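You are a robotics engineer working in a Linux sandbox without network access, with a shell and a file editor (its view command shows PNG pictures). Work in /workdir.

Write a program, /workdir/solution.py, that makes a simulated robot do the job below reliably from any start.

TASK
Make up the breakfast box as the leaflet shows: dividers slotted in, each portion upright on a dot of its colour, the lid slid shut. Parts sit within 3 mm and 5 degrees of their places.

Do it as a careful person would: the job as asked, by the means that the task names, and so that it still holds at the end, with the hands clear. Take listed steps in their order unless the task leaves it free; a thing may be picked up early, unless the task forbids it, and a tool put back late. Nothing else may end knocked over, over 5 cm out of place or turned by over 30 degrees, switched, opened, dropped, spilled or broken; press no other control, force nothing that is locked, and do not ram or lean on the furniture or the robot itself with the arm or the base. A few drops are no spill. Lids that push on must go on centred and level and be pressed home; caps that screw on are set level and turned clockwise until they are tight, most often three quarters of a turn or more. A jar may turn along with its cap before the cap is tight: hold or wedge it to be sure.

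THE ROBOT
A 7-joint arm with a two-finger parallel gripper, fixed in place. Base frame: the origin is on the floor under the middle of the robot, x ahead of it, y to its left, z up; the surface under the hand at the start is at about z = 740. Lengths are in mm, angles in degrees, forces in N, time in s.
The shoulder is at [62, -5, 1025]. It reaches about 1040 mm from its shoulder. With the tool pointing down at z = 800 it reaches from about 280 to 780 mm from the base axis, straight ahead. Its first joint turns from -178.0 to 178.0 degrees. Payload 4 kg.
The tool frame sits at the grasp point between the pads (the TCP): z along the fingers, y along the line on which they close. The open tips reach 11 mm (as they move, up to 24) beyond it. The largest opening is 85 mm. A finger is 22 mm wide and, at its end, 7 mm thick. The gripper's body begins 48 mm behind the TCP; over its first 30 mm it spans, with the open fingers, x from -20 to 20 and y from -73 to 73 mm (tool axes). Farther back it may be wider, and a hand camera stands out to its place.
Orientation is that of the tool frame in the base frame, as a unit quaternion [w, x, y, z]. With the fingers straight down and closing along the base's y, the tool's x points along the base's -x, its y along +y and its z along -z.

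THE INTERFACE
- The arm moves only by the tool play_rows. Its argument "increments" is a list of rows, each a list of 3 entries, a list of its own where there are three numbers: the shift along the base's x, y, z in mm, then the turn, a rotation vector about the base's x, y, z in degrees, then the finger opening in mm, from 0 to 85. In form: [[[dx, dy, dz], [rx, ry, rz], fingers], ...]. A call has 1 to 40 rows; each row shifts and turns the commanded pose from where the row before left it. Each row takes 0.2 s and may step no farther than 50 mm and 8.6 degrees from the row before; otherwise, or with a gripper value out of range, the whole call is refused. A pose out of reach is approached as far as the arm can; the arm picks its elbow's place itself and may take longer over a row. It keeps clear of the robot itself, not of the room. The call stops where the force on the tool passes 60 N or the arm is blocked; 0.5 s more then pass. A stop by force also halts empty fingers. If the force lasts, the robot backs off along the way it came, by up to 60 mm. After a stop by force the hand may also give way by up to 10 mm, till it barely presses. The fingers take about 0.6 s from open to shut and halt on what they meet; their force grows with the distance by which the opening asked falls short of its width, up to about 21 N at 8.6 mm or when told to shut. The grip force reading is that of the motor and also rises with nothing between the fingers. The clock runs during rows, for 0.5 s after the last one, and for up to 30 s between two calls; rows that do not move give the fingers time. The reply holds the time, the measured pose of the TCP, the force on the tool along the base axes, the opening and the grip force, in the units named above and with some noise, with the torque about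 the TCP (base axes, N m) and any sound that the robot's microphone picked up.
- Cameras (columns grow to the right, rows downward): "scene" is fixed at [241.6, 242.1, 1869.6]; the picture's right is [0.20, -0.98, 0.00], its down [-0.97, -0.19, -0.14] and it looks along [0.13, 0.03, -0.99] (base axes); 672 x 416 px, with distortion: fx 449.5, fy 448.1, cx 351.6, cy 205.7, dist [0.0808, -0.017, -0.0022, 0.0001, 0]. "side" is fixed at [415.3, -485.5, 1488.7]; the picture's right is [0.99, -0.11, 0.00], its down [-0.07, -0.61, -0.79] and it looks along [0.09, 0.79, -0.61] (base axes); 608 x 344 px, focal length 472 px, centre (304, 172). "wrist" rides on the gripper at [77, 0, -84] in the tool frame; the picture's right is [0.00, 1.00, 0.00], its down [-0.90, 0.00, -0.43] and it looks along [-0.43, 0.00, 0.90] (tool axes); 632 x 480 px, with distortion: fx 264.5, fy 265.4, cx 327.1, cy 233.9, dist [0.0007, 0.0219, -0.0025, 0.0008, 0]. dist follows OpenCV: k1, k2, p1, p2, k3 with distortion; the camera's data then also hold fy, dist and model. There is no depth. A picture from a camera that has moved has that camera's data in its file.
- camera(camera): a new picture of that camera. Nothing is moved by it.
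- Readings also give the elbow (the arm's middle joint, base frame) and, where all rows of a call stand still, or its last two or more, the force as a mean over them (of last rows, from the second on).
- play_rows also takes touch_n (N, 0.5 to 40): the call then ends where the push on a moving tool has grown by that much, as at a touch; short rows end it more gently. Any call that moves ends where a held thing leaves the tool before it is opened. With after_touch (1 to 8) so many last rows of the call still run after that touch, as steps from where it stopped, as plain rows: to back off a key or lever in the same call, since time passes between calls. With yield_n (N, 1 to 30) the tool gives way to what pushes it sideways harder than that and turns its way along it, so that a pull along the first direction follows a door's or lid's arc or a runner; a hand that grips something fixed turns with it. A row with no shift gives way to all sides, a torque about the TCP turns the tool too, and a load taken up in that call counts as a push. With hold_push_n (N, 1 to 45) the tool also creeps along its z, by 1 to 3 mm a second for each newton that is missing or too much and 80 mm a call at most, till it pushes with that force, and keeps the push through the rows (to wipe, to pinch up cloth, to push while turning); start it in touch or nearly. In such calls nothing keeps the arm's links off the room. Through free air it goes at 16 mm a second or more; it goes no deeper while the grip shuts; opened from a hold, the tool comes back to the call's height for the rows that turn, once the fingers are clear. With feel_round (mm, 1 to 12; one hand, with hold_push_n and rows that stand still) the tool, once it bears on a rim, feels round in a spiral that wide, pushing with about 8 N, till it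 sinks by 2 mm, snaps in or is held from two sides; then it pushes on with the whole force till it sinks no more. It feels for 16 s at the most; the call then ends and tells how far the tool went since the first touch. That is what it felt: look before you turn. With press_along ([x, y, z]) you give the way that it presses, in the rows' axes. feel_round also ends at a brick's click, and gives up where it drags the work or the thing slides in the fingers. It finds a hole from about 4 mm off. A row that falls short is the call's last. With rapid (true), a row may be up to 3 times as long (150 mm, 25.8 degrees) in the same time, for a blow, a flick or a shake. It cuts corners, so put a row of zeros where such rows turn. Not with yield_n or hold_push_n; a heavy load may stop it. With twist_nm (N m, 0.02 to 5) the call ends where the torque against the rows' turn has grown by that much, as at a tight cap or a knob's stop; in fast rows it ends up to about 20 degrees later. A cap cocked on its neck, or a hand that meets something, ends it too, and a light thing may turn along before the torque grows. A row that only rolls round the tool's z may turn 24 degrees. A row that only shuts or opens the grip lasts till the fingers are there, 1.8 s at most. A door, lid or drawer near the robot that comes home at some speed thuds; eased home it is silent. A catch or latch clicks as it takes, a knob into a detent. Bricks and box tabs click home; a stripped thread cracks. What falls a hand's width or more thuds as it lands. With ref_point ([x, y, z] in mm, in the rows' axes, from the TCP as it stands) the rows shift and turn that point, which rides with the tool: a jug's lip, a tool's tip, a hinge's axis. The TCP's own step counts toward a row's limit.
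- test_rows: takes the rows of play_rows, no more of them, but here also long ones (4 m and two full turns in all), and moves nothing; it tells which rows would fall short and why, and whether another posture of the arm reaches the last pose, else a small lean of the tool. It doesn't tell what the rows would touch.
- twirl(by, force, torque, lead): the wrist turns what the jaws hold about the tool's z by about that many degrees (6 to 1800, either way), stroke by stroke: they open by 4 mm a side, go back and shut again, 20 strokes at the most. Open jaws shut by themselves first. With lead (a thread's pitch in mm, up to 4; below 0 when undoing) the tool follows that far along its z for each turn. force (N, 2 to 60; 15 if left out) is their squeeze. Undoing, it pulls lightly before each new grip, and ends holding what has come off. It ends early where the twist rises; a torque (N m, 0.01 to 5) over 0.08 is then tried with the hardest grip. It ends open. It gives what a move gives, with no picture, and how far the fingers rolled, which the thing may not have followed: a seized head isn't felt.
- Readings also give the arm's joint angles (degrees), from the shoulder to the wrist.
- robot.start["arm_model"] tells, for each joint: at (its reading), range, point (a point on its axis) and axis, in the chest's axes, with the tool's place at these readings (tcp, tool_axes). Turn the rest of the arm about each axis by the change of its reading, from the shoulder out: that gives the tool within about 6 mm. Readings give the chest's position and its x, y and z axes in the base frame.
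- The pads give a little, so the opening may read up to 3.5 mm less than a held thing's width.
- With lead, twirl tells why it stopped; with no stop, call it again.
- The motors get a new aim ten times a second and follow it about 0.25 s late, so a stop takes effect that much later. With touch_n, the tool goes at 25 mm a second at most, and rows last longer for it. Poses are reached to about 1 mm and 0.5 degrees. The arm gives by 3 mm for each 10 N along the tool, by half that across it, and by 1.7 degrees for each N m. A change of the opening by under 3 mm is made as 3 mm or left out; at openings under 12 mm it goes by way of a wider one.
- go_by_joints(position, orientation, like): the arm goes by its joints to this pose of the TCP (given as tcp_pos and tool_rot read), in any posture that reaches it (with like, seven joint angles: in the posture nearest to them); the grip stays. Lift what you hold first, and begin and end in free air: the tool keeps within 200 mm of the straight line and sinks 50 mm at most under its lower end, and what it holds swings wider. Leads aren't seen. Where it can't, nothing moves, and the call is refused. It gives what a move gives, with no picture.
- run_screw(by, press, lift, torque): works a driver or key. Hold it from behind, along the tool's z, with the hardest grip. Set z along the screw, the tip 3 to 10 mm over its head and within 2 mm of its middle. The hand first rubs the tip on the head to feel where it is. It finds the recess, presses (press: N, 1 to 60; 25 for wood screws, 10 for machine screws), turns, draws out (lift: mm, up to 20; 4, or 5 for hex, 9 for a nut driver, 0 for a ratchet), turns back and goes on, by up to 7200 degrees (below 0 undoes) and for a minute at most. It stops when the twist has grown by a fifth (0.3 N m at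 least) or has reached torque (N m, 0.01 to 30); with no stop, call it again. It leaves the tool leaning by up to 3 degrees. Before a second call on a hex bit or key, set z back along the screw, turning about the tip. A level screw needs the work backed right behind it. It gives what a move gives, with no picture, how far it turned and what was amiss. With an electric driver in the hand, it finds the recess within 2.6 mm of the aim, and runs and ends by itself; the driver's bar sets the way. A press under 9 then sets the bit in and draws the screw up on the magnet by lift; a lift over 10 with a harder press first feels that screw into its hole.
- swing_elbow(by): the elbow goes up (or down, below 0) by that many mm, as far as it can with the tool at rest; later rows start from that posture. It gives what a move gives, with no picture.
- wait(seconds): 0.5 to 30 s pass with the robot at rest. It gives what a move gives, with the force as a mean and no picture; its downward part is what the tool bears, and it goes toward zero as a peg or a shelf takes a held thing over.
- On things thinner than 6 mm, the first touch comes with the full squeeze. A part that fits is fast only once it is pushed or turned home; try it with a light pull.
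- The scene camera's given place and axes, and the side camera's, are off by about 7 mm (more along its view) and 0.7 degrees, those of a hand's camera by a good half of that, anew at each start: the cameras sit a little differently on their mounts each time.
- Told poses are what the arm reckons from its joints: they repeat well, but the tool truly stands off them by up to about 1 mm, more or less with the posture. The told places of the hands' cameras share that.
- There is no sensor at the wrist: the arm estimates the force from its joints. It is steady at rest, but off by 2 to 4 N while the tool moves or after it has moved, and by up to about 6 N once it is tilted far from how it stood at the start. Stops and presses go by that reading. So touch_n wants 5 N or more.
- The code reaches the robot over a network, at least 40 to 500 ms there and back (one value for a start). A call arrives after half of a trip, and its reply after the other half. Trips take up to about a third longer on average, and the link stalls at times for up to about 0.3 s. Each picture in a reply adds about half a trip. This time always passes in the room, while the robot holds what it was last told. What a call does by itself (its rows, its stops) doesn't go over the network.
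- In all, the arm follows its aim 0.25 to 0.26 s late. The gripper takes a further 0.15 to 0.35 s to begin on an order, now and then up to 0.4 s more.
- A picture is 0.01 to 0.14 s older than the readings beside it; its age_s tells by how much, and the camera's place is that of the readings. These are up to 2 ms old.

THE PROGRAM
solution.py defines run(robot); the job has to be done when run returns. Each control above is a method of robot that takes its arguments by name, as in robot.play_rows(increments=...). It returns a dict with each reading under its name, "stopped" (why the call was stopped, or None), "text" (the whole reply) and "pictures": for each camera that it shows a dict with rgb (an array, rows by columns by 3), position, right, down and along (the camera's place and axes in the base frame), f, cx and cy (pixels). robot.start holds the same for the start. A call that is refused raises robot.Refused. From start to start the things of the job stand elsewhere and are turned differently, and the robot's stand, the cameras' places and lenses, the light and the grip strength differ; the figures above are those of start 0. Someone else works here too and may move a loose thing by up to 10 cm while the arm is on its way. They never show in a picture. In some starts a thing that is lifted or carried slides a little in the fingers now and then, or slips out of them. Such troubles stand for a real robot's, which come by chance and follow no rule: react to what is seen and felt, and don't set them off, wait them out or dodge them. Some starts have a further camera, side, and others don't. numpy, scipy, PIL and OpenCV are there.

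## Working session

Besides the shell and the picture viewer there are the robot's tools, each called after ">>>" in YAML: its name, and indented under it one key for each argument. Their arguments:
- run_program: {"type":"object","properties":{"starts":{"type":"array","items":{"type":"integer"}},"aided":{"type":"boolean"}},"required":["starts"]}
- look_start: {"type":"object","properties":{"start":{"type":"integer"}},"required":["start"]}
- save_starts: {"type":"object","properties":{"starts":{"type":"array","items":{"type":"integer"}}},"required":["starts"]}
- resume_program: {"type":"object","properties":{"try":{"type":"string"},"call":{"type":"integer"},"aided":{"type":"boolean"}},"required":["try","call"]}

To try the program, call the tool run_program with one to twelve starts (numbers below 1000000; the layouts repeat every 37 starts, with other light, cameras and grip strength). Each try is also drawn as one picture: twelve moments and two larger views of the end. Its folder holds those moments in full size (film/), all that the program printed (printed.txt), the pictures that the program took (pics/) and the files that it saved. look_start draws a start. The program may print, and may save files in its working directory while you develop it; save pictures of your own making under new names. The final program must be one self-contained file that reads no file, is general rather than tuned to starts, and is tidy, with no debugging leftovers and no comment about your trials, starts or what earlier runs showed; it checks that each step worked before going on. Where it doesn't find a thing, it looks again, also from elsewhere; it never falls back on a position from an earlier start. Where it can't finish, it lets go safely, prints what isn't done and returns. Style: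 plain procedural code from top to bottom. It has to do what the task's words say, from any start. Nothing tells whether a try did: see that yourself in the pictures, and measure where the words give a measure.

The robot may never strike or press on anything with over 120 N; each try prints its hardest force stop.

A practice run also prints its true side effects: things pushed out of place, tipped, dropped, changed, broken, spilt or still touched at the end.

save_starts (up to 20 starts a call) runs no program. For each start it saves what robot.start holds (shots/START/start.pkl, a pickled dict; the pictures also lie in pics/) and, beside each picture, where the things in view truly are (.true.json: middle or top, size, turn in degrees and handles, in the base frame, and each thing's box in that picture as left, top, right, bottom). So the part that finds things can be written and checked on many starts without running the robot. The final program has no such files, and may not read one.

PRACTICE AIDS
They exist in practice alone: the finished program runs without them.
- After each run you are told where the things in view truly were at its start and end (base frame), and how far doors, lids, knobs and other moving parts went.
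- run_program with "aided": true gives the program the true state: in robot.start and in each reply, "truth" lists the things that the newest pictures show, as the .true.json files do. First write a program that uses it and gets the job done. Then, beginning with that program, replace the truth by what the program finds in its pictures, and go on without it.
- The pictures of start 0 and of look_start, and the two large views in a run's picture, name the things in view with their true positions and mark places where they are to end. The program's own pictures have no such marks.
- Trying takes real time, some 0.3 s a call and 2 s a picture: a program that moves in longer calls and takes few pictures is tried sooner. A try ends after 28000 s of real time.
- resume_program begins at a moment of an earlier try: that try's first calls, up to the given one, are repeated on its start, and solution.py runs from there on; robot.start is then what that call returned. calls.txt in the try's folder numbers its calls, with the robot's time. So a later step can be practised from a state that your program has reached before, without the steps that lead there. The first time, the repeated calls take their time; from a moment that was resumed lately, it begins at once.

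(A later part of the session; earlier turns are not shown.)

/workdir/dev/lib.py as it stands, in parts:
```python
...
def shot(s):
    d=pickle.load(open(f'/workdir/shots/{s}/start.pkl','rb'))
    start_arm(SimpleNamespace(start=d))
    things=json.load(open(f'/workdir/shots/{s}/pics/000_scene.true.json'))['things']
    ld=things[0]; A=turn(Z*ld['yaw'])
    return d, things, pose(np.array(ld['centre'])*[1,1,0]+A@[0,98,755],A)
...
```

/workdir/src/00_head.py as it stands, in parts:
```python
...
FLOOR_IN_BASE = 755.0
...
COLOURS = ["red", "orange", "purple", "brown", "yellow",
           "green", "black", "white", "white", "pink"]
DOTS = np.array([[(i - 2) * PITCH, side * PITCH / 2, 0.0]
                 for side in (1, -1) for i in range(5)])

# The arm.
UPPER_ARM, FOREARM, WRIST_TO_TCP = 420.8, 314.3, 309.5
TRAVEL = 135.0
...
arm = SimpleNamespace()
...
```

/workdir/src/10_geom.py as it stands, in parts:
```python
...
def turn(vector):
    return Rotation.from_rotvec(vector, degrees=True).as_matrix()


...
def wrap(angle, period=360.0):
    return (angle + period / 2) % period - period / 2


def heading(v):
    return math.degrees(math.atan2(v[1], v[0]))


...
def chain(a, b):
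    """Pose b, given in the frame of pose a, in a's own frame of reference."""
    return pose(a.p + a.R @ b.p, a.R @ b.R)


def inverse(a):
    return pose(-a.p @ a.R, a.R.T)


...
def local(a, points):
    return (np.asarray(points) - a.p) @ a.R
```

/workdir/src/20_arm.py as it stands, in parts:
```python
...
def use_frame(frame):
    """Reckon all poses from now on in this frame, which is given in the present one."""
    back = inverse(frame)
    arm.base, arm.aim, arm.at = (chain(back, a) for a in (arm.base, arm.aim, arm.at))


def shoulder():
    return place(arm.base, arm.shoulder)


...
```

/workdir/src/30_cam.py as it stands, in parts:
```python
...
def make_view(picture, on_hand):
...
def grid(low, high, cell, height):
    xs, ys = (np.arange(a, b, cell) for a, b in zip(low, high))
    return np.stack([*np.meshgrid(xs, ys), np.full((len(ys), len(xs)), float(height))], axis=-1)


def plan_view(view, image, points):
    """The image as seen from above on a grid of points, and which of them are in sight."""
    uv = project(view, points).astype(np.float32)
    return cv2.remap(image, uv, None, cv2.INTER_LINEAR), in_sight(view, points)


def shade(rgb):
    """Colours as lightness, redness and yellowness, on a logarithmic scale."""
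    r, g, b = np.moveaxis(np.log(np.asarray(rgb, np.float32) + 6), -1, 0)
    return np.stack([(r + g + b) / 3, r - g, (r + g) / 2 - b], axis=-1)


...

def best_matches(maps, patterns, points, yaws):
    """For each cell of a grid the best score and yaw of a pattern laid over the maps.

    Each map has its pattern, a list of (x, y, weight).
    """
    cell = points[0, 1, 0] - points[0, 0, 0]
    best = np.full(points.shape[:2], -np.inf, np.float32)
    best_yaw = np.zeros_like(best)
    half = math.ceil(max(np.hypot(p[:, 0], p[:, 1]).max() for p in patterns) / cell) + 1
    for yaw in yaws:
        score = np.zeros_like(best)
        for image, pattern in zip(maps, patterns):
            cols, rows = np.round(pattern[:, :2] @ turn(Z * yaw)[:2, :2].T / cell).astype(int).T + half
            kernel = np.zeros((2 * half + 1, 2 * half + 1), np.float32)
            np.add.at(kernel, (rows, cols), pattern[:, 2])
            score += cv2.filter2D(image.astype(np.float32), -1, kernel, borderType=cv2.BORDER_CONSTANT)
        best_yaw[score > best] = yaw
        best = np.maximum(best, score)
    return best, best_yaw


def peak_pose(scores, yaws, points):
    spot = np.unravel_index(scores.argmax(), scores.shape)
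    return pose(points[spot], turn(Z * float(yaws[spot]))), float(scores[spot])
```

```bash
cd /workdir; cat dev/lib.py; cat dev/t1.py; cat dev/t2.py; cat mont.py; ls runs runs/*|head -60; cat shots/0/pics/*scene*.true.json | head -80
```

```text
import glob, sys, pickle, json, os
sys.path.append('/workdir'); from mont import mont
for f in sorted(glob.glob('/workdir/src/*.py')): exec(compile(open(f).read(), f, 'exec'))
np.set_printoptions(precision=2, suppress=True, linewidth=170)
def shot(s):
    d=pickle.load(open(f'/workdir/shots/{s}/start.pkl','rb'))
    start_arm(SimpleNamespace(start=d))
    things=json.load(open(f'/workdir/shots/{s}/pics/000_scene.true.json'))['things']
    ld=things[0]; A=turn(Z*ld['yaw'])
    return d, things, pose(np.array(ld['centre'])*[1,1,0]+A@[0,98,755],A)
def bgr(a): return np.clip(a,0,255).astype(np.uint8)[:,:,::-1].copy()
from lib import *
ims=[]
for s in range(37):
    d,things,B=shot(s); use_frame(B)
    v=make_view(d['pictures']['scene'],False)
    im,ok=plan_view(v,v.rgb,grid((-230,-140),(230,120),1.7,0)); ims.append(bgr(im[::-1]))
mont(ims,7,'../v/a.png')
from lib import *
from scipy.ndimage import median_filter
allc=[]
for s in range(37):
    if s in (1,8,14,15,20,22,26,31): continue
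    d,things,B=shot(s); use_frame(B)
    v=make_view(d['pictures']['scene'],False)
    G=grid((-230,-140),(230,120),4,0)
    im,ok=plan_view(v,v.rgb,G); im=np.clip(im,0,255).astype(np.uint8)
    dif=shade(cv2.blur(im,(3,3)))-shade(cv2.medianBlur(im,19))
    pats=np.array([[*DOTS[k][:2],1] for k in (0,2,3,5,6)]); 
    sc,yw=best_matches([-dif[...,0],dif[...,0]],[pats,np.array([[*DOTS[k][:2],1] for k in (7,8)]+[[-96,32,1],[-32,32,1],[32,32,1],[-64,0,.5],[0,0,.5]])],G,[0])
    P,_=peak_pose(sc,yw,G)
    ij=np.round((place(P,DOTS)[:,:2]-G[0,0,:2])/4).astype(int)
    allc.append(dif[ij[:,1],ij[:,0]])
allc=np.array(allc)
for k in range(10): print(COLOURS[k],np.median(allc[:,k],0),np.percentile(allc[:,k],85,0)-np.percentile(allc[:,k],15,0))
import cv2, numpy as np, sys
def mont(files, cols, out, scale=1.0):
    ims=[cv2.imread(f) if isinstance(f,str) else f for f in files]
    ims=[cv2.resize(i,None,fx=scale,fy=scale,interpolation=cv2.INTER_CUBIC if scale>1 else cv2.INTER_AREA) for i in ims]
    h=max(i.shape[0] for i in ims); w=max(i.shape[1] for i in ims)
    rows=(len(ims)+cols-1)//cols
    M=np.zeros((rows*h,cols*w,3),np.uint8)
    for k,i in enumerate(ims):
        M[k//cols*h:k//cols*h+i.shape[0],k%cols*w:k%cols*w+i.shape[1]]=i
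    cv2.imwrite(out,M)
if __name__=='__main__':
    mont(sys.argv[4:],int(sys.argv[2]),sys.argv[1],float(sys.argv[3]))
runs:
003_start17
004_start0
005_start0
006_start0
007_start0
008_start0

runs/003_start17:
pics

runs/004_start0:
calls.txt
film
film.png
log.pkl
pics
printed.txt
solution.py

runs/005_start0:
calls.txt
film
film.png
log.pkl
pics
printed.txt
solution.py

runs/006_start0:
calls.txt
film
film.png
pics
printed.txt
solution.py

runs/007_start0:
calls.txt
film
film.png
pics
printed.txt
solution.py

runs/008_start0:
calls.txt
film
film.png
pics
printed.txt
solution.py
{"time_s": 0.0, "things": [{"name": "long divider", "centre": [371.0, 385.0, 770.0], "size": [315.0, 4.0, 34.0], "yaw": -45.0, "tilt": 0, "foot_top_z": [753.0, 787.0], "box": [252, 156, 360, 228]}, {"name": "short divider", "centre": [139.0, 653.0, 770.0], "size": [123.0, 4.0, 34.0], "yaw": 45.0, "tilt": 0, "foot_top_z": [753.0, 787.0], "box": [163, 241, 196, 285]}, {"name": "short divider", "centre": [169.0, 623.0, 770.0], "size": [123.0, 4.0, 34.0], "yaw": 45.0, "tilt": 0, "foot_top_z": [753.0, 787.0], "box": [178, 232, 211, 275]}, {"name": "short divider", "centre": [199.0, 593.0, 770.0], "size": [123.0, 4.0, 34.0], "yaw": 45.0, "tilt": 0, "foot_top_z": [753.0, 787.0], "box": [193, 222, 225, 265]}, {"name": "short divider", "centre": [229.0, 564.0, 770.0], "size": [123.0, 4.0, 34.0], "yaw": 45.0, "tilt": 0, "foot_top_z": [753.0, 787.0], "box": [208, 213, 239, 255]}, {"name": "strawberry jam jar", "centre": [757.0, 62.0, 759.0], "size": [38.0, 38.0, 46.0], "yaw": -130.0, "tilt": 90, "foot_top_z": [736.0, 781.0], "box": [450, 59, 473, 82]}, {"name": "marmalade jar", "centre": [769.0, 214.0, 772.0], "size": [38.0, 38.0, 46.0], "yaw": 84.0, "tilt": 0, "foot_top_z": [749.0, 795.0], "box": [396, 42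, 412, 64]}, {"name": "plum jam jar", "centre": [473.0, 84.0, 772.0], "size": [38.0, 38.0, 46.0], "yaw": -92.0, "tilt": 0, "foot_top_z": [749.0, 795.0], "box": [425, 166, 443, 184]}, {"name": "nut spread jar", "centre": [516.0, 136.0, 772.0], "size": [38.0, 38.0, 46.0], "yaw": -19.0, "tilt": 0, "foot_top_z": [749.0, 795.0], "box": [408, 145, 425, 164]}, {"name": "biscuit roll", "centre": [523.0, 45.0, 772.0], "size": [37.0, 37.0, 46.0], "yaw": -140.0, "tilt": 0, "foot_top_z": [749.0, 795.0], "box": [443, 149, 462, 168]}, {"name": "green tea tin", "centre": [833.0, 160.0, 762.0], "size": [37.0, 37.0, 44.0], "yaw": 0.0, "tilt": 0, "foot_top_z": [740.0, 784.0], "box": [420, 23, 437, 46]}, {"name": "ground coffee tin", "centre": [695.0, 179.0, 771.0], "size": [37.0, 37.0, 44.0], "yaw": -130.0, "tilt": 0, "foot_top_z": [749.0, 793.0], "box": [404, 73, 421, 94]}, {"name": "creamer tub", "centre": [581.0, 107.0, 769.0], "size": [37.0, 37.0, 40.0], "yaw": -167.0, "tilt": 0, "foot_top_z": [749.0, 789.0], "box": [423, 123, 440, 142]}, {"name": "creamer tub", "centre": [614.0, 273.0, 769.0], "size": [37.0, 37.0, 40.0], "yaw": 114.0, "tilt": 0, "foot_top_z": [749.0, 789.0], "box": [362, 98, 378, 117]}, {"name": "sugar drum", "centre": [552.0, 201.0, 769.0], "size": [37.0, 37.0, 40.0], "yaw": 122.0, "tilt": 0, "foot_top_z": [749.0, 789.0], "box": [385, 127, 401, 146]}, {"name": "sliding lid", "centre": [304.0, 318.0, 760.0], "size": [324.0, 131.0, 23.0], "yaw": -45.0, "tilt": 0, "foot_top_z": [749.0, 772.0], "box": [261, 168, 395, 281]}]}
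```

View /workdir/start0/pics/000_scene.png

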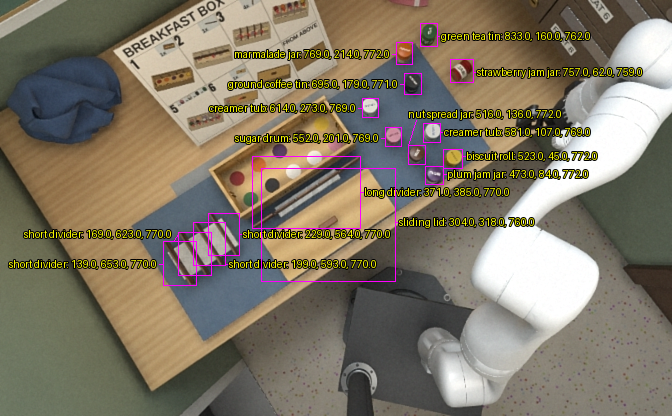

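View /workdir/start0/pics/000_side.png

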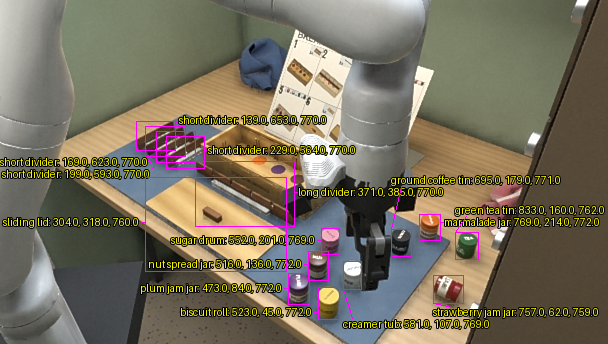

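```bash
cd /workdir; ls runs/004_start0/pics/*.png | wc -l; ls runs/005_start0/pics/*.png | wc -l; python3 mont.py v/a.png 3 0.7 $(ls runs/004_start0/pics/*wrist.png | head -12); cat stats_.py; cat dev/ba2.py
```

```text
21
34
import json,pickle,numpy as np,glob,os
for s in sorted(int(x) for x in os.listdir('shots')):
    d=pickle.load(open(f'shots/{s}/start.pkl','rb'))
    T={}
    things=json.load(open(f'shots/{s}/pics/000_scene.true.json'))['things']
    ld=[t for t in things if t['name']=='long divider'][0]
    a=np.radians(ld['yaw']); c=np.array(ld['centre'])
    R=np.array([[np.cos(a),-np.sin(a),0],[np.sin(a),np.cos(a),0],[0,0,1]])
    def loc(p): return np.round((np.array(p)-c)@R).astype(int).tolist()
    print(s,'LD',ld['centre'],ld['yaw'],ld['size'],'tcp',d['tcp_pos'],'q',d['joint angles'],'chest',d['chest position'],'cams',list(d['pictures']), 'robot at',loc([0,0,0]), 'sh', d['arm_model']['point'][1])
    print('   ',' '.join(f"{t['name'][:5]}{loc(t['centre'])}{'/%d/%d'%(t['yaw']-ld['yaw'],t['tilt']) if t['tilt'] or t['name'][:2] in('sh','sl') else ''}" for t in things[1:]))
from off import *
import sys
P='../runs/005_start0/pics/'
pics=[loadpic(P+f'{k:03d}_wrist.png') for k in (6,12,17,22,27,30,41,43,46,48,51,53)]
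ang=np.linspace(0,2*np.pi,32,endpoint=False)
def model(x):
    bx,by,bz,yaw,px,py,r=x[:7]
    C=np.array([[(i-2)*px,(j-.5)*py,0] for j in (0,1) for i in range(5)])
    N=np.c_[np.cos(ang),np.sin(ang),0*ang]
    A=Rz(yaw)
    return (C[:,None]+r*N)@A.T+[bx,by,bz], np.tile(N@A.T,(10,1,1))
O=np.array([371,385,0])+Rz(-45)@[0,103,0]
x=np.load('x0.npy')
for it,rng in enumerate((3,2,1.5)):
    obs=[]
    M,N=model(x)
    for k,pic in enumerate(pics):
        
        t=np.arange(-rng,rng+.01,.1)
        Q=M[:,:,None]+N[:,:,None]*t[:,None]
        uv=project(pic,Q,x[7:])
        img=pic['rgb'].astype(float)
        col=np.stack([map_coordinates(img[...,c],[uv[...,1],uv[...,0]],order=1,mode='nearest') for c in range(3)],-1)
        g=np.linalg.norm(gaussian_filter1d(col,5,axis=2,order=1),axis=-1)
        b=g.argmax(2)
        for d in range(10):
            e=uv[d,np.arange(32),b[d]]
            ok=(b[d]>2)&(b[d]<len(t)-3)&(e[:,0]>3)&(e[:,0]<628)&(e[:,1]>3)&(e[:,1]<270)&(g[d].max(1)>1.0)
            if ok.sum()>27: obs.append((k,d,e[ok]))
    def res(x,det=False):
        out=[]
        bx,by,bz,yaw,px,py,r=x[:7]
        for k,d,e in obs:
            p,D=ray(pics[k],e,x[7:]); X=p+D*((bz-p[2])/D[:,2])[:,None]
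            L=(X-[bx,by,bz])@Rz(yaw); c=np.array([(d%5-2)*px,(d//5-.5)*py,0])
            rr=np.linalg.norm(L-c,axis=1)-r
            out.append(rr)
            if det:
                n=(L-c)[:,:2]/r; s=np.linalg.lstsq(np.c_[n,np.ones(len(n))],rr,rcond=None)[0]; det_.setdefault(k,[]).append(s)
        return np.concatenate(out+[x[7:10]*0.05])
    s=least_squares(res,x,loss='soft_l1',f_scale=.3); x=s.x
    print(it,len(obs),x,np.std(s.fun),np.median(abs(s.fun)))
det_={}; res(x,True)
for k,v in det_.items(): print(k,len(v),np.mean(v,0),np.std(v,0))
print((x[:3]-[371,385,0])@Rz(-45))
np.save('x5.npy',x)
```

View /workdir/v/a.png

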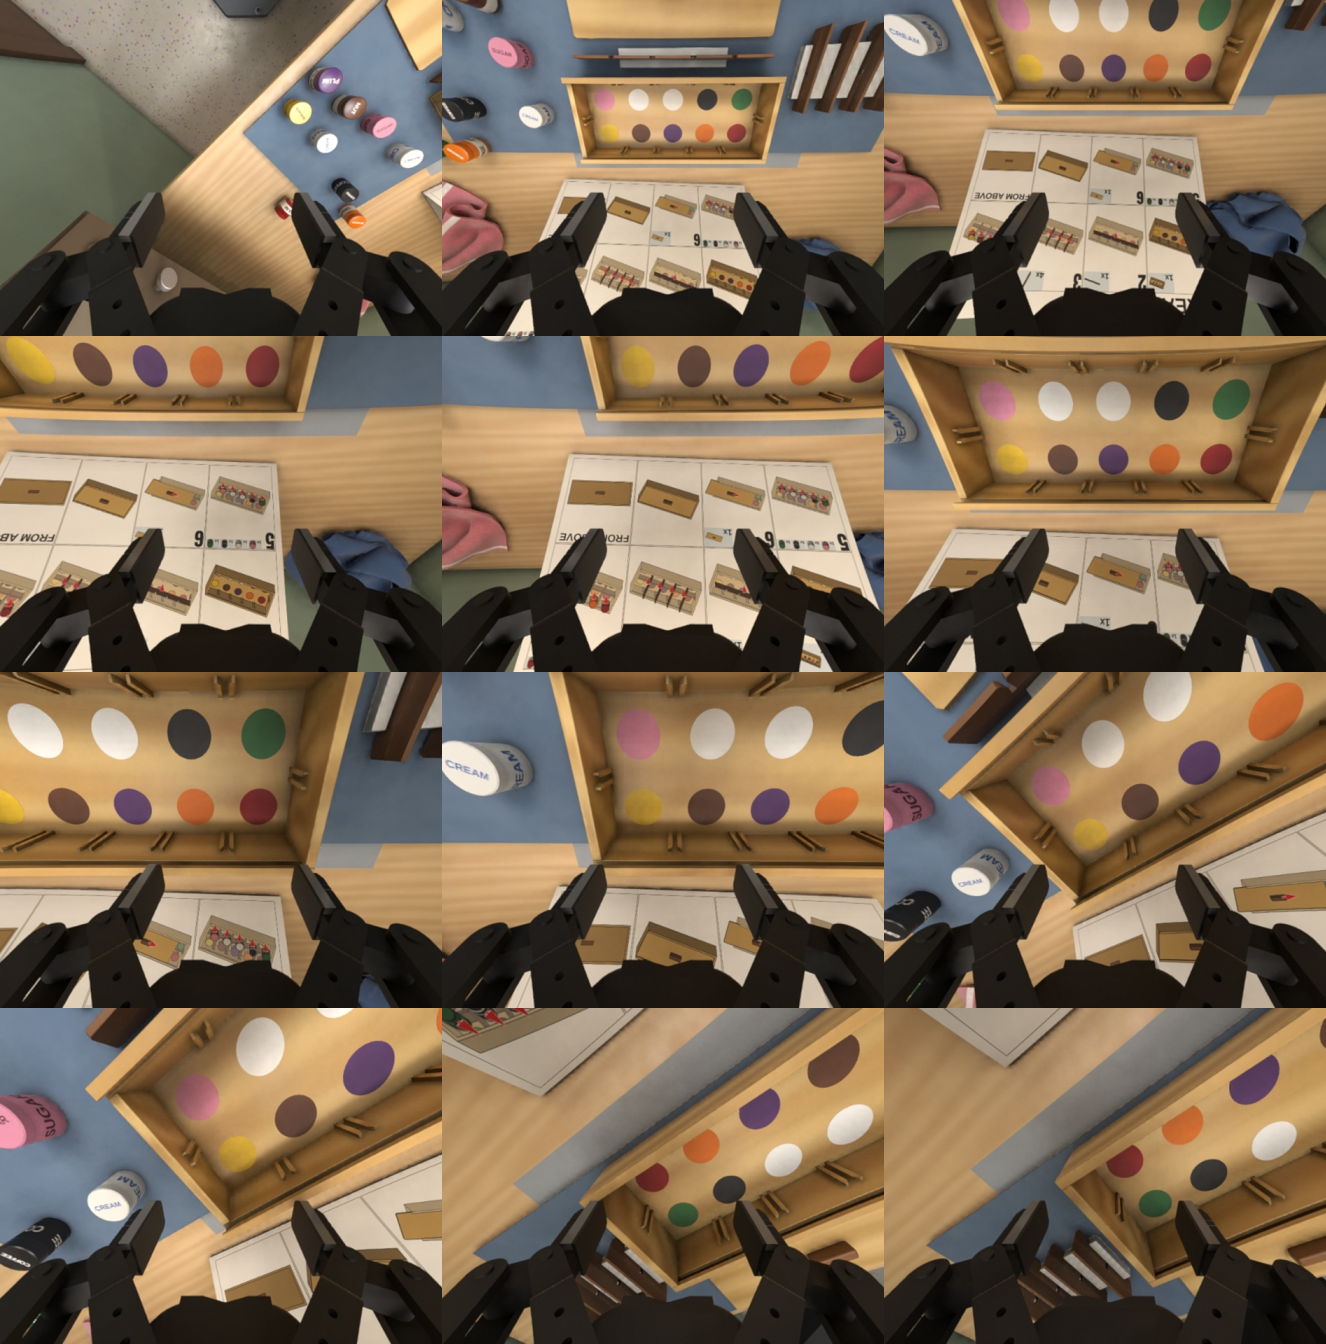

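```bash
cd /workdir; python3 - <<'E'
import re
s=open('src/30_cam.py').read()
a=s.index('def best_matches'); b=s.index('def peak_pose')
s=s[:a]+'''def best_matches(maps, patterns, points, yaws):
    """For each cell of a grid the best score and yaw of a pattern laid over the maps.

    Each map has its pattern, an array of (x, y, weight).
    """
    cell = points[0, 1, 0] - points[0, 0, 0]
    height, width = points.shape[:2]
    best = np.full((height, width), -np.inf, np.float32)
    best_yaw = np.zeros_like(best)
    pad = math.ceil(max(np.hypot(p[:, 0], p[:, 1]).max() for p in patterns) / cell) + 1
    maps = [np.pad(m.astype(np.float32), pad) for m in maps]
    for yaw in yaws:
        score = np.zeros_like(best)
        for image, pattern in zip(maps, patterns):
            spots = np.round(pattern[:, :2] @ turn(Z * yaw)[:2, :2].T / cell).astype(int) + pad
            for (col, row), weight in zip(spots, pattern[:, 2].astype(np.float32)):
                score += weight * image[row:row + height, col:col + width]
        best_yaw[score > best] = yaw
        best = np.maximum(best, score)
    return best, best_yaw


'''+s[b:]
open('src/30_cam.py','w').write(s)
E
cat > build.sh <<'E'
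#!/bin/sh
# concatenates the source parts (and optionally a dev file that overrides run) into solution.py
cd /workdir; cat src/*.py $@ > solution.py; python3 -m py_compile solution.py
E
chmod +x build.sh
cat > src/40_box.py <<'E'
# ----------------------------------------------------------------- the box

def spot_box(view, low, high, height, yaws):
    """The box's rough pose from its pattern of dots, and about how many dots bear it out."""
    points = grid(low, high, 4.0, height)
    image, seen = plan_view(view, cv2.blur(view.rgb, (2, 2)), points)
    image = np.clip(image, 0, 255).astype(np.uint8)
    contrast = shade(cv2.blur(image, (3, 3))) - shade(cv2.medianBlur(image, 19))
    maps = [np.exp(-0.5 * np.sum(((contrast - DOT_SHADES[c]) / [0.2, 0.11, 0.15]) ** 2, axis=-1)) for c in COLOURS]
    maps = [cv2.dilate(cv2.blur(m * seen, (3, 3)), np.ones((3, 3))) for m in maps]
    patterns = [np.array([[x, y, 1.0]]) for x, y, _ in DOTS]
    return peak_pose(*best_matches(maps, patterns, points, yaws), points)


E
python3 - <<'E'
s=open('/workdir/src/00_head.py').read()
s=s.replace('''# The arm.
''','''# How each dot differs from the wood around it, in lightness, redness and yellowness.
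DOT_SHADES = {"red": (-0.38, 0.5, -0.05), "orange": (-0.21, 0.14, 0.3), "purple": (-0.39, 0.09, -0.48),
              "brown": (-0.41, 0.08, -0.11), "yellow": (-0.03, 0.0, 0.3), "green": (-0.44, -0.52, -0.23),
              "black": (-0.85, -0.12, -0.35), "white": (0.32, -0.15, -0.39), "pink": (0.09, 0.13, -0.27)}

# The arm.
''')
open('/workdir/src/00_head.py','w').write(s)
E
cat > dev/t3.py <<'E'
from lib import *
import time
for s in range(37):
    d,things,B=shot(s); out=[]
    t=time.time()
    for c,p in d['pictures'].items():
        v=make_view(p,c=='wrist')
        P,sc=spot_box(v,(-400,-900),(1000,900),FLOOR_IN_BASE,np.arange(0,360,3))
        e=chain(inverse(B),P)
        out.append(f"{c} {sc:.1f} {e.p[:2].round()} {heading(e.R[:,0]):.0f}")
    print(s,' | '.join(out),f'{time.time()-t:.1f}s')
E
cd dev; python3 t3.py
```

```text
0 scene 9.1 [21. 29.] -0 | wrist 1.7 [ 296. -239.] -30 | side 2.6 [1. 4.] -0 0.6s
1 scene 8.6 [-2.  6.] 3 | wrist 8.1 [4. 6.] -0 | side 8.9 [ 1. 20.] -0 0.6s
2 scene 9.0 [ 6. 12.] -0 | wrist 8.1 [2. 8.] -0 | side 5.7 [-10.   8.] -0 0.6s
3 scene 9.1 [-1. -7.] -0 | wrist 2.1 [135. -18.] -93 | side 3.4 [ 8. 13.] 6 0.6s
4 scene 9.1 [10.  2.] -0 | wrist 1.7 [ 327. -156.] -66 | side 5.0 [ 1. 22.] -0 0.6s
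5 scene 8.8 [-11.   5.] -0 | wrist 2.2 [11.  5.] -3 | side 4.0 [ 6. 17.] -0 0.7s
6 scene 8.1 [-13.  15.] -0 | wrist 2.0 [ 332. -245.] -3 | side 3.9 [-7. 15.] 3 0.7s
7 scene 7.9 [2. 7.] -0 | wrist 8.2 [5. 5.] -0 | side 5.6 [-6.  5.] -0 0.6s
8 scene 2.9 [-1.  7.] -0 | wrist 6.1 [-4. 15.] -0 | side 6.5 [10. 12.] 3 0.7s
9 scene 7.5 [ 8. 13.] -0 | wrist 6.7 [8. 2.] 3 | side 2.9 [-60. 256.] 24 0.7s
10 scene 9.0 [4. 7.] -0 | wrist 2.5 [ 6. 10.] -0 | side 1.9 [179. 171.] -30 0.7s
11 scene 9.3 [16. -3.] -0 | wrist 4.2 [-1.  2.] 6 | side 3.7 [10. -9.] -0 0.7s
12 scene 9.0 [14. 25.] 3 | wrist 2.1 [475. -85.] -114 | side 3.7 [ 6. 11.] 3 0.6s
13 scene 9.1 [ -5. -25.] -0 | wrist 5.0 [15. 12.] -0 | side 3.4 [ 9. 12.] 3 0.6s
14 scene 5.8 [-5. 14.] -0 | wrist 7.9 [-11.   3.] -0 | side 5.5 [-16.  20.] -0 0.6s
15 scene 9.2 [-18.  25.] 3 | wrist 6.0 [-4. 17.] -0 | side 3.0 [-4. 11.] -0 0.6s
16 scene 7.9 [4. 7.] -0 | wrist 8.4 [-7.  7.] -0 | side 7.9 [-4.  9.] -0 0.6s
17 scene 9.0 [12.  8.] -0 | wrist 5.9 [-8.  8.] -3 | side 4.5 [ 4. 12.] 3 0.7s
18 scene 9.0 [-5.  5.] -0 | wrist 5.4 [ 1. 10.] -0 | side 3.9 [-5. 16.] 3 0.7s
19 scene 8.3 [ 7. 22.] -0 | wrist 6.1 [-4. 11.] -0 | side 6.6 [-13.   2.] 3 0.7s
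20 scene 5.8 [-8.  0.] 3 | wrist 8.2 [-4.  0.] -0 | side 7.8 [4. 0.] -0 0.7s
21 scene 9.2 [22. 27.] -0 | wrist 3.6 [-6. 10.] -0 | side 3.7 [ 5. 10.] 3 0.6s
22 scene 5.8 [-4. -4.] -0 | wrist 7.4 [8. 2.] -0 | side 4.4 [-4. 19.] 3 0.6s
23 scene 8.9 [-4. 22.] -0 | wrist 3.1 [-10.  -0.] -6 | side 3.6 [1. 5.] -0 0.6s
24 scene 8.5 [10.  7.] -0 | wrist 2.1 [539.  55.] -132 | side 4.1 [4. 7.] -0 0.6s
25 scene 9.1 [23. 11.] -0 | wrist 1.9 [139. 172.] -105 | side 7.2 [-8.  2.] -0 0.6s
26 scene 2.7 [-4.  4.] -3 | wrist 7.7 [-7. 12.] -0 | side 3.3 [13. 26.] 3 0.6s
27 scene 9.0 [15. -4.] -0 | wrist 5.3 [-5. 16.] 3 | side 3.8 [ 4. 24.] 3 0.6s
28 scene 8.8 [ 2. -4.] -0 | wrist 2.4 [234.  81.] -168 | side 7.8 [-18.  -7.] -0 0.6s
29 scene 7.9 [15.  2.] -0 | wrist 4.9 [-2. 13.] -0 | side 3.9 [-5.  5.] 3 0.7s
30 scene 9.3 [-15.   6.] -0 | wrist 5.1 [-1.  3.] -0 | side 3.4 [ 8. 17.] -0 0.6s
31 scene 3.2 [ 16. -17.] -3 | wrist 8.1 [-15.   3.] -0 | side 3.2 [16. -5.] -0 0.6s
32 scene 7.8 [4. 2.] -3 | wrist 4.9 [4. 7.] -0 | side 3.9 [-16.  10.] -0 0.7s
33 scene 6.2 [-19.  -5.] -0 | wrist 5.7 [-2. 12.] -0 | side 5.8 [1. 9.] -0 0.7s
34 scene 9.0 [-4. 11.] -0 | wrist 3.2 [-13.   8.] -0 | side 6.5 [-4. 17.] -0 0.6s
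35 scene 8.2 [11.  8.] -0 | wrist 2.6 [-3. 17.] -3 | side 3.6 [ 3. 11.] 3 0.6s
36 scene 8.5 [ 7. 28.] -0 | wrist 3.9 [-1. 19.] -0 | side 6.1 [ 7. 17.] -0 0.6s
```

```bash
cd /workdir/dev; cat > t4.py <<'E'
from lib import *
for s in range(37):
    d,things,B=shot(s); use_frame(B)
    sh=shoulder()
    def dist(p,z): return np.linalg.norm(np.array([p[0],p[1],z+WRIST_TO_TCP])-sh)
    far=max(np.linalg.norm((local(B,t['centre'])-sh)[:2]) for t in things[5:15])
    print(s,'sh',sh.round(),'green',round(dist(DOTS[5],48)),round(dist(DOTS[5],120)),'pink',round(dist(DOTS[9],120)),'red',round(dist(DOTS[0],120)),'lidstart',round(dist((335,0),85)),'far',round(far),'z',things[0]['centre'][2],'tcp',arm.at.p.round(),'j7',d['joint angles'][6],
      'lying',[(t['name'][:5],*local(B,t['centre']).round().astype(int).tolist(),int(wrap(t['yaw']-things[0]['yaw'])),t['tilt']) for t in things[5:15] if t['tilt']>3])
E
python3 t4.py; cat ../runs/005_start0/printed.txt | cut -c1-200 | head -70
```

```text
0 sh [  52. -590.  270.] green 593 608 pink 585 red 667 lidstart 666 far 789 z 770.0 tcp [ 445. -306.  279.] j7 -154.5 lying [('straw', 501, -53, 4, -85, 90)]
1 sh [ 103. -540.  270.] green 565 580 pink 533 red 637 lidstart 601 far 659 z 770.0 tcp [ 144. -130.  259.] j7 136.4 lying []
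2 sh [  10. -472.  270.] green 469 488 pink 483 red 546 lidstart 586 far 674 z 770.0 tcp [-228. -139.  350.] j7 142.4 lying []
3 sh [ 152. -590.  270.] green 630 644 pink 580 red 700 lidstart 630 far 719 z 770.0 tcp [ 398. -243.  292.] j7 146.7 lying [('green', 495, 42, 3, -95, 90)]
4 sh [  52. -640.  270.] green 640 654 pink 633 red 714 lidstart 710 far 795 z 770.0 tcp [ 374. -401.  352.] j7 -166.0 lying [('straw', 503, 16, 4, 83, 90)]
5 sh [ 153. -640.  270.] green 675 688 pink 629 red 745 lidstart 677 far 770 z 770.0 tcp [ -22. -330.  354.] j7 105.6 lying [('marma', 501, 48, 4, -93, 90)]
6 sh [  52. -689.  270.] green 687 700 pink 681 red 760 lidstart 755 far 839 z 770.0 tcp [ 203. -358.  290.] j7 144.6 lying [('plum ', 491, -101, 4, -86, 90)]
7 sh [ 152. -589.  270.] green 630 644 pink 580 red 700 lidstart 630 far 749 z 770.0 tcp [ 132. -173.  354.] j7 133.0 lying [('plum ', 492, -152, 4, -90, 90), ('groun', 490, 79, 3, 94, 90)]
8 sh [  52. -590.  270.] green 593 608 pink 585 red 667 lidstart 666 far 780 z 770.0 tcp [  97. -181.  258.] j7 137.0 lying [('cream', 495, 52, 3, 89, 90)]
9 sh [ 152. -589.  270.] green 630 644 pink 580 red 700 lidstart 630 far 691 z 770.0 tcp [ 250. -127.  313.] j7 141.3 lying []
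10 sh [ 103. -589.  270.] green 610 624 pink 580 red 682 lidstart 646 far 750 z 770.0 tcp [ 279. -228.  266.] j7 138.4 lying [('cream', 492, 52, 4, -97, 90)]
11 sh [  52. -640.  270.] green 640 654 pink 633 red 713 lidstart 710 far 824 z 770.0 tcp [ 245. -272.  338.] j7 143.9 lying [('green', 499, -123, 3, 94, 90)]
12 sh [ 153. -640.  270.] green 675 688 pink 629 red 745 lidstart 677 far 704 z 770.0 tcp [ 394. -321.  304.] j7 150.9 lying []
13 sh [ 103. -540.  270.] green 565 580 pink 533 red 637 lidstart 601 far 720 z 770.0 tcp [ 291. -185.  309.] j7 141.0 lying [('plum ', 494, -7, 4, -91, 90)]
14 sh [ 103. -540.  270.] green 565 580 pink 533 red 637 lidstart 601 far 684 z 770.0 tcp [ -19. -146.  300.] j7 117.3 lying [('straw', 498, -7, 4, -94, 90), ('marma', 500, -152, 4, 90, 90)]
15 sh [  52. -640.  270.] green 640 653 pink 633 red 713 lidstart 710 far 819 z 770.0 tcp [  76. -227.  318.] j7 136.1 lying [('marma', 499, -164, 4, -84, 90), ('sugar', 494, 50, 3, 95, 90)]
16 sh [  52. -590.  270.] green 593 608 pink 586 red 667 lidstart 666 far 787 z 770.0 tcp [  -0. -173.  350.] j7 128.1 lying [('straw', 496, -28, 4, -85, 90)]
17 sh [  60. -472.  270.] green 487 505 pink 473 red 561 lidstart 560 far 662 z 770.0 tcp [355. -76. 288.] j7 -134.1 lying [('plum ', 505, 18, 4, 86, 90), ('cream', 493, -166, 3, -83, 90), ('sugar', 480, -128, 4, 88, 90)]
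18 sh [ 103. -589.  270.] green 610 624 pink 580 red 682 lidstart 646 far 771 z 770.0 tcp [ 281. -229.  339.] j7 139.0 lying [('marma', 500, -8, 4, -91, 90)]
19 sh [  52. -640.  270.] green 640 654 pink 633 red 714 lidstart 710 far 802 z 770.0 tcp [ 174. -253.  339.] j7 144.8 lying [('plum ', 486, -46, 4, 86, 90)]
20 sh [ -40. -472.  270.] green 457 476 pink 497 red 536 lidstart 616 far 697 z 770.0 tcp [ 72. -52. 315.] j7 -154.1 lying []
21 sh [ 152. -590.  270.] green 630 644 pink 580 red 700 lidstart 630 far 739 z 770.0 tcp [ 281. -206.  274.] j7 142.0 lying [('biscu', 470, -68, 12, 115, 17)]
22 sh [ 152. -589.  270.] green 630 644 pink 580 red 700 lidstart 630 far 690 z 770.0 tcp [ 194. -160.  304.] j7 136.3 lying []
23 sh [  52. -640.  270.] green 640 654 pink 633 red 713 lidstart 710 far 741 z 770.0 tcp [-174. -283.  298.] j7 103.0 lying [('biscu', 495, -46, 3, -93, 90), ('green', 494, -175, 4, -83, 90)]
24 sh [  52. -539.  270.] green 545 561 pink 537 red 620 lidstart 621 far 728 z 770.0 tcp [ 418. -222.  249.] j7 -157.9 lying [('green', 469, -27, 11, -80, 18)]
25 sh [ 153. -640.  270.] green 675 688 pink 629 red 745 lidstart 677 far 712 z 770.0 tcp [ 364. -298.  338.] j7 144.3 lying []
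26 sh [  52. -590.  270.] green 593 608 pink 586 red 667 lidstart 666 far 807 z 770.0 tcp [  69. -152.  259.] j7 134.6 lying [('groun', 499, -135, 3, -91, 90)]
27 sh [ 103. -590.  270.] green 610 624 pink 581 red 682 lidstart 646 far 680 z 770.0 tcp [ -44. -271.  354.] j7 110.7 lying [('straw', 495, -140, 4, -93, 90)]
28 sh [ 152. -589.  270.] green 630 644 pink 580 red 700 lidstart 630 far 694 z 770.0 tcp [ 371. -165.  263.] j7 143.0 lying [('green', 490, -52, 4, 91, 90)]
29 sh [ 103. -589.  270.] green 610 624 pink 580 red 682 lidstart 646 far 661 z 770.0 tcp [ 257. -216.  295.] j7 137.0 lying []
30 sh [ 152. -540.  270.] green 587 602 pink 533 red 657 lidstart 584 far 678 z 770.0 tcp [266. -62. 284.] j7 140.9 lying [('green', 493, -58, 3, -92, 90)]
31 sh [   2. -540.  270.] green 532 548 pink 547 red 608 lidstart 647 far 793 z 770.0 tcp [  22. -127.  260.] j7 135.2 lying [('marma', 499, 77, 4, 92, 90), ('biscu', 470, -117, 12, -88, 16), ('green', 494, 0, 3, -91, 90)]
32 sh [ 103. -589.  270.] green 610 624 pink 580 red 682 lidstart 646 far 725 z 770.0 tcp [ -42. -270.  352.] j7 110.8 lying [('groun', 470, -123, 11, -29, 18)]
33 sh [ 102. -540.  270.] green 564 580 pink 533 red 637 lidstart 601 far 728 z 770.0 tcp [  53. -160.  260.] j7 127.6 lying [('nut s', 491, -170, 4, 91, 90), ('green', 499, 70, 4, 81, 90)]
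34 sh [  53. -640.  270.] green 640 654 pink 633 red 714 lidstart 710 far 771 z 770.0 tcp [-140. -247.  271.] j7 108.5 lying [('green', 495, -190, 3, 98, 90), ('cream', 467, 11, 9, -40, 19)]
35 sh [   3. -640.  270.] green 628 642 pink 641 red 703 lidstart 731 far 822 z 770.0 tcp [ 231. -311.  301.] j7 147.7 lying [('marma', 491, -17, 4, 88, 90)]
36 sh [  52. -640.  270.] green 640 654 pink 633 red 714 lidstart 710 far 746 z 770.0 tcp [ 187. -257.  310.] j7 145.6 lying [('nut s', 492, -37, 4, -87, 90)]
go [ 397.9  411.9 1000. ] err [ 0.93 -1.47 -1.4 ] [-0.34  0.23  0.03] F [0.2, -0.7, -1.2] w 85.1 q [42.6, 33.8, -14.3, 69.7, 8.2, 77.9, -11.2] t 6.4
   [ 397.9  411.9 1000. ] err [-0.07  0.33  0.6 ] [ 0.34 -0.23  0.03] F [-0.4, -0.3, -0.9] w 85.1 q [42.5, 33.2, -14.4, 70.4, 8.0, 76.9, -11.5] t 7.2
   [ 397.9  411.9 1000. ] err [ 0.73 -0.27 -0.6 ] [-0.04  0.11  0.03] F [-0.6, -1.0, -0.6] w 85.1 q [42.6, 33.6, -14.3, 69.8, 8.1, 77.6, -11.3] t 8.0
   [ 397.9  411.9 1000. ] err [-0.37 -0.37  0.8 ] [0.   0.   0.03] F [-0.3, -1.1, -0.4] w 85.1 q [42.6, 33.4, -14.4, 70.0, 8.0, 77.6, -11.5] t 8.9
go [397.9 411.9 900. ] err [-0.17  0.33 -0.9 ] [-0.04  0.11  0.03] F [0.5, 0.0, 0.7] w 85.1 q [42.8, 38.6, -13.5, 80.3, 9.5, 62.3, -12.9] t 10.3
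   [397.9 411.9 900. ] err [-0.17  0.33  0.3 ] [0.   0.   0.03] F [0.7, -0.2, 0.6] w 85.1 q [42.8, 38.4, -13.5, 80.4, 9.5, 62.3, -12.9] t 11.2
   [397.9 411.9 900. ] err [-0.17  0.33  0.2 ] [0.   0.   0.03] F [0.7, -0.3, 0.7] w 85.1 q [42.8, 38.5, -13.5, 80.4, 9.5, 62.3, -12.9] t 12.0
   [397.9 411.9 900. ] err [ 0.93 -0.77  0.2 ] [0.   0.   0.03] F [0.6, -0.2, 0.2] w 85.1 q [42.6, 38.5, -13.5, 80.4, 9.4, 62.3, -12.7] t 12.8
go [397.9 496.7 880. ] err [-0.67 -0.02 -0.1 ] [-0.21  0.09 -0.13] F [0.1, -1.5, -0.9] w 85.1 q [60.3, 47.6, 9.6, 65.0, -7.6, 68.1, -96.0] t 16.0
   [397.9 496.7 880. ] err [0.33 0.48 0.  ] [-0.17  0.19 -0.13] F [0.2, -1.1, -0.6] w 85.1 q [60.2, 47.7, 9.6, 64.8, -7.6, 68.3, -95.9] t 16.8
   [397.9 496.7 880. ] err [-0.37 -0.52 -0.2 ] [-0.03 -0.36 -0.13] F [0.6, -1.6, -0.6] w 85.1 q [60.5, 47.2, 9.8, 65.7, -7.4, 67.4, -96.1] t 17.8
go [482.7 411.9 880. ] err [-0.22 -1.17 -0.8 ] [-0.11  0.04  0.44] F [-1.2, 0.4, -0.7] w 85.1 q [28.7, 50.4, -33.1, 67.2, 26.7, 69.7, 74.2] t 23.2
   [482.7 411.9 880. ] err [0.38 0.63 0.3 ] [-0.15 -0.06 -0.18] F [-0.7, -0.2, -0.4] w 85.1 q [29.0, 50.5, -32.9, 66.6, 26.6, 70.1, 73.7] t 24.0
   [482.7 411.9 880. ] err [-0.12  0.03  0.7 ] [-0.15 -0.06 -0.18] F [-0.4, -0.1, 0.0] w 85.1 q [28.9, 50.4, -32.9, 66.9, 26.6, 69.9, 73.6] t 24.9
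go [355.4 539.1 850. ] err [ 0.36 -0.75 -0.3 ] [0.04 0.11 0.23] F [1.8, -1.3, -2.0] w 85.1 q [47.8, 55.1, -31.0, 62.2, 26.8, 69.2, 58.3] t 26.7
   [355.4 539.1 850. ] err [-0.24  0.35  0.  ] [ 0.19  0.17 -0.18] F [1.3, -0.9, -2.1] w 85.1 q [47.8, 55.1, -31.0, 62.1, 26.6, 69.2, 58.0] t 27.5
   [355.4 539.1 850. ] err [ 0.16 -0.45 -0.1 ] [-0.13 -0.32  0.23] F [0.7, -0.5, -1.5] w 85.1 q [48.0, 55.0, -30.8, 62.3, 27.0, 69.2, 58.0] t 28.3
go [525.1 369.4 850. ] err [ 0.05 -1.14 -0.2 ] [ 0.17 -0.19 -0.28] F [-0.7, -0.4, -1.0] w 85.1 q [44.0, 48.3, 11.6, 69.7, -9.8, 62.7, -77.0] t 33.8
go [581.7 312.9 850. ] err [0.18 1.02 0.3 ] [-0.02  0.26  0.08] F [-0.2, 0.0, -0.4] w 85.1 q [36.0, 50.6, 11.3, 64.6, -9.7, 65.9, -69.7] t 35.0
go [581.7 312.9 830. ] err [ 0.68 -1.38 -0.5 ] [-0.01 -0.11  0.05] F [1.5, -2.1, -1.5] w 85.1 q [19.6, 59.9, 0.1, 53.6, -22.9, 78.7, -57.4] t 36.8
go [546.4 277.5 820. ] err [-0.66 -0.12  0.2 ] [ 0.09 -0.16  0.03] F [0.4, -1.5, 0.0] w 85.1 q [17.4, 54.2, -0.5, 68.4, -23.0, 70.7, -52.4] t 38.0
go [617.1 348.2 820. ] err [0.83 1.47 0.3 ] [-0.53 -0.02 -0.18] F [0.4, -0.8, 0.4] w 85.1 q [21.8, 69.3, 0.8, 33.9, -23.2, 87.7, -63.5] t 39.4
go [511.  383.6 860. ] err [-0.41 -0.89  0.1 ] [ 0.07 -0.05  0.31] F [-0.2, -1.6, -0.8] w 85.1 q [27.5, 52.7, -1.0, 63.7, -24.1, 72.8, -63.9] t 41.0
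go [369.6 525.  850. ] err [ 0.11 -0.01 -0.9 ] [ 0.17 -0.01 -0.48] F [0.6, -1.3, -1.0] w 85.1 q [45.7, 50.1, -2.4, 71.8, -27.1, 59.8, -78.5] t 42.9
go [369.6 525.  870. ] err [0.01 0.29 0.4 ] [-0.08  0.41  0.08] F [0.4, -0.1, 1.0] w 85.1 q [64.6, 49.6, 11.8, 62.9, -9.9, 68.7, -98.1] t 44.6
go [341.3 496.7 850. ] err [ 0.7   0.28 -1.4 ] [-0.01  0.45 -0.  ] F [0.4, -1.4, 0.1] w 85.1 q [54.7, 62.6, -9.8, 42.9, 3.1, 94.4, -16.0] t 48.2
go [482.7 355.3 850. ] err [-0.72 -0.3   0.6 ] [ 0.32 -0.05 -0.03] F [0.6, -0.8, -0.3] w 85.1 q [37.8, 58.9, -7.9, 50.4, 7.3, 90.8, 0.9] t 50.1
go [348.4 362.4 850. ] err [ 1.13  1.03 -0.7 ] [-0.17 -0.19 -0.18] F [0.9, -0.5, -1.2] w 85.1 q [38.3, 35.9, -20.0, 98.7, 15.9, 48.2, -20.6] t 52.5
go [348.4 362.4 830. ] err [-0.67 -0.57  0.7 ] [ 0.06 -0.09  0.16] F [-0.6, -2.1, 0.5] w 85.1 q [40.3, 53.6, -19.7, 71.4, 11.4, 82.0, -14.7] t 54.1
go [298.9 312.9 830. ] err [ 1.12 -0.08 -0.5 ] [-0.04  0.11  0.03] F [-0.3, -1.2, 0.2] w 85.1 q [38.0, 31.3, -19.7, 113.3, 16.2, 38.1, -22.9] t 55.7
go [207.  404.8 830. ] err [-0.45  0.3   0.9 ] [-0.04  0.11  0.03] F [0.4, -0.6, 0.8] w 85.1 q [57.0, 34.3, -18.7, 106.3, 15.4, 41.9, -39.1] t 58.1
go [390.8 221.  830. ] err [-0.3  -0.85  0.3 ] [-0.04  0.11  0.03] F [-0.3, -0.6, 0.0] w 85.1 q [19.3, 31.5, -19.7, 112.7, 16.2, 38.6, -4.1] t 60.3
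go [390.8 221.  830. ] err [-1.5   1.95 -0.4 ] [-0.19 -0.17 -0.03] F [-0.7, -1.0, -1.0] w 85.1 q [37.7, 29.6, 5.0, 113.5, -3.8, 37.0, -75.2] t 64.2
go [298.9 312.9 830. ] err [ 0.42 -0.08  0.2 ] [-0.19 -0.17  0.08] F [0.0, -1.3, -0.4] w 85.1 q [56.8, 29.2, 5.8, 114.1, -4.2, 36.8, -93.3] t 65.8
go [184.3 608.4 830. ] err [-0.22  0.55  0.1 ] [-0.23  0.34 -0.03] F [1.6, -1.3, 0.0] w 85.1 q [81.6, 53.6, 7.5, 61.9, -7.0, 65.2, -119.1] t 68.2
go [184.3 608.4 830. ] err [-0.12  0.05  0.5 ] [0.02 0.26 0.18] F [0.4, -0.4, -0.6] w 85.1 q [71.7, 54.4, -14.7, 61.9, 12.9, 65.2, -40.7] t 71.4
go [184.3 608.4 900. ] err [-0.12 -0.55  0.5 ] [0.12 0.3  0.03] F [0.4, -0.3, -0.2] w 85.1 q [71.8, 50.3, -15.2, 56.9, 11.8, 74.0, -39.9] t 72.7
go [581.7 100.7 980. ] err [ 0.38  0.26 -0.5 ] [ 0.19 -0.17 -0.33] F [-1.2, -1.6, -0.8] w 85.1 q [3.6, 33.8, -12.7, 73.1, 7.2, 73.6, 28.5] t 76.6
go [709.   44.2 950. ] err [ 0.4   0.33 -1.1 ] [-0.19  0.45  0.18] F [0.1, 0.2, -0.3] w 85.1 q [6.4, 53.7, 8.5, 39.1, -6.7, 88.0, -45.9] t 80.1
go [369.6 383.6 950. ] err [1.01 0.11 0.8 ] [ 0.47  0.07 -0.18] F [0.9, -0.2, 1.1] w 40.5 q [40.8, 30.5, -15.7, 84.9, 8.4, 65.4, -13.1] t 84.1
go [369.6 383.6 950. ] err [-0.09  1.01 -0.2 ] [-0.11 -0.04 -0.23] F [1.2, 0.0, 0.8] w 0.0 q [41.4, 30.7, -15.5, 84.6, 8.8, 65.8, -13.6] t 85.6
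go [369.6 383.6 950. ] err [-1.19 -0.49  0.  ] [-0.11 -0.04  0.28] F [0.7, 0.2, 1.2] w 0.0 q [41.2, 30.6, -15.7, 84.9, 8.8, 65.7, -13.2] t 87.2
{'stopped': None, 'text': 'would fall short: row 1 (row 1: joint 4 at its end (1 is at the shoulder); short by 360.0 mm and 0.0 degrees; no clear posture reaches the last pose from here)', 'would fall
```

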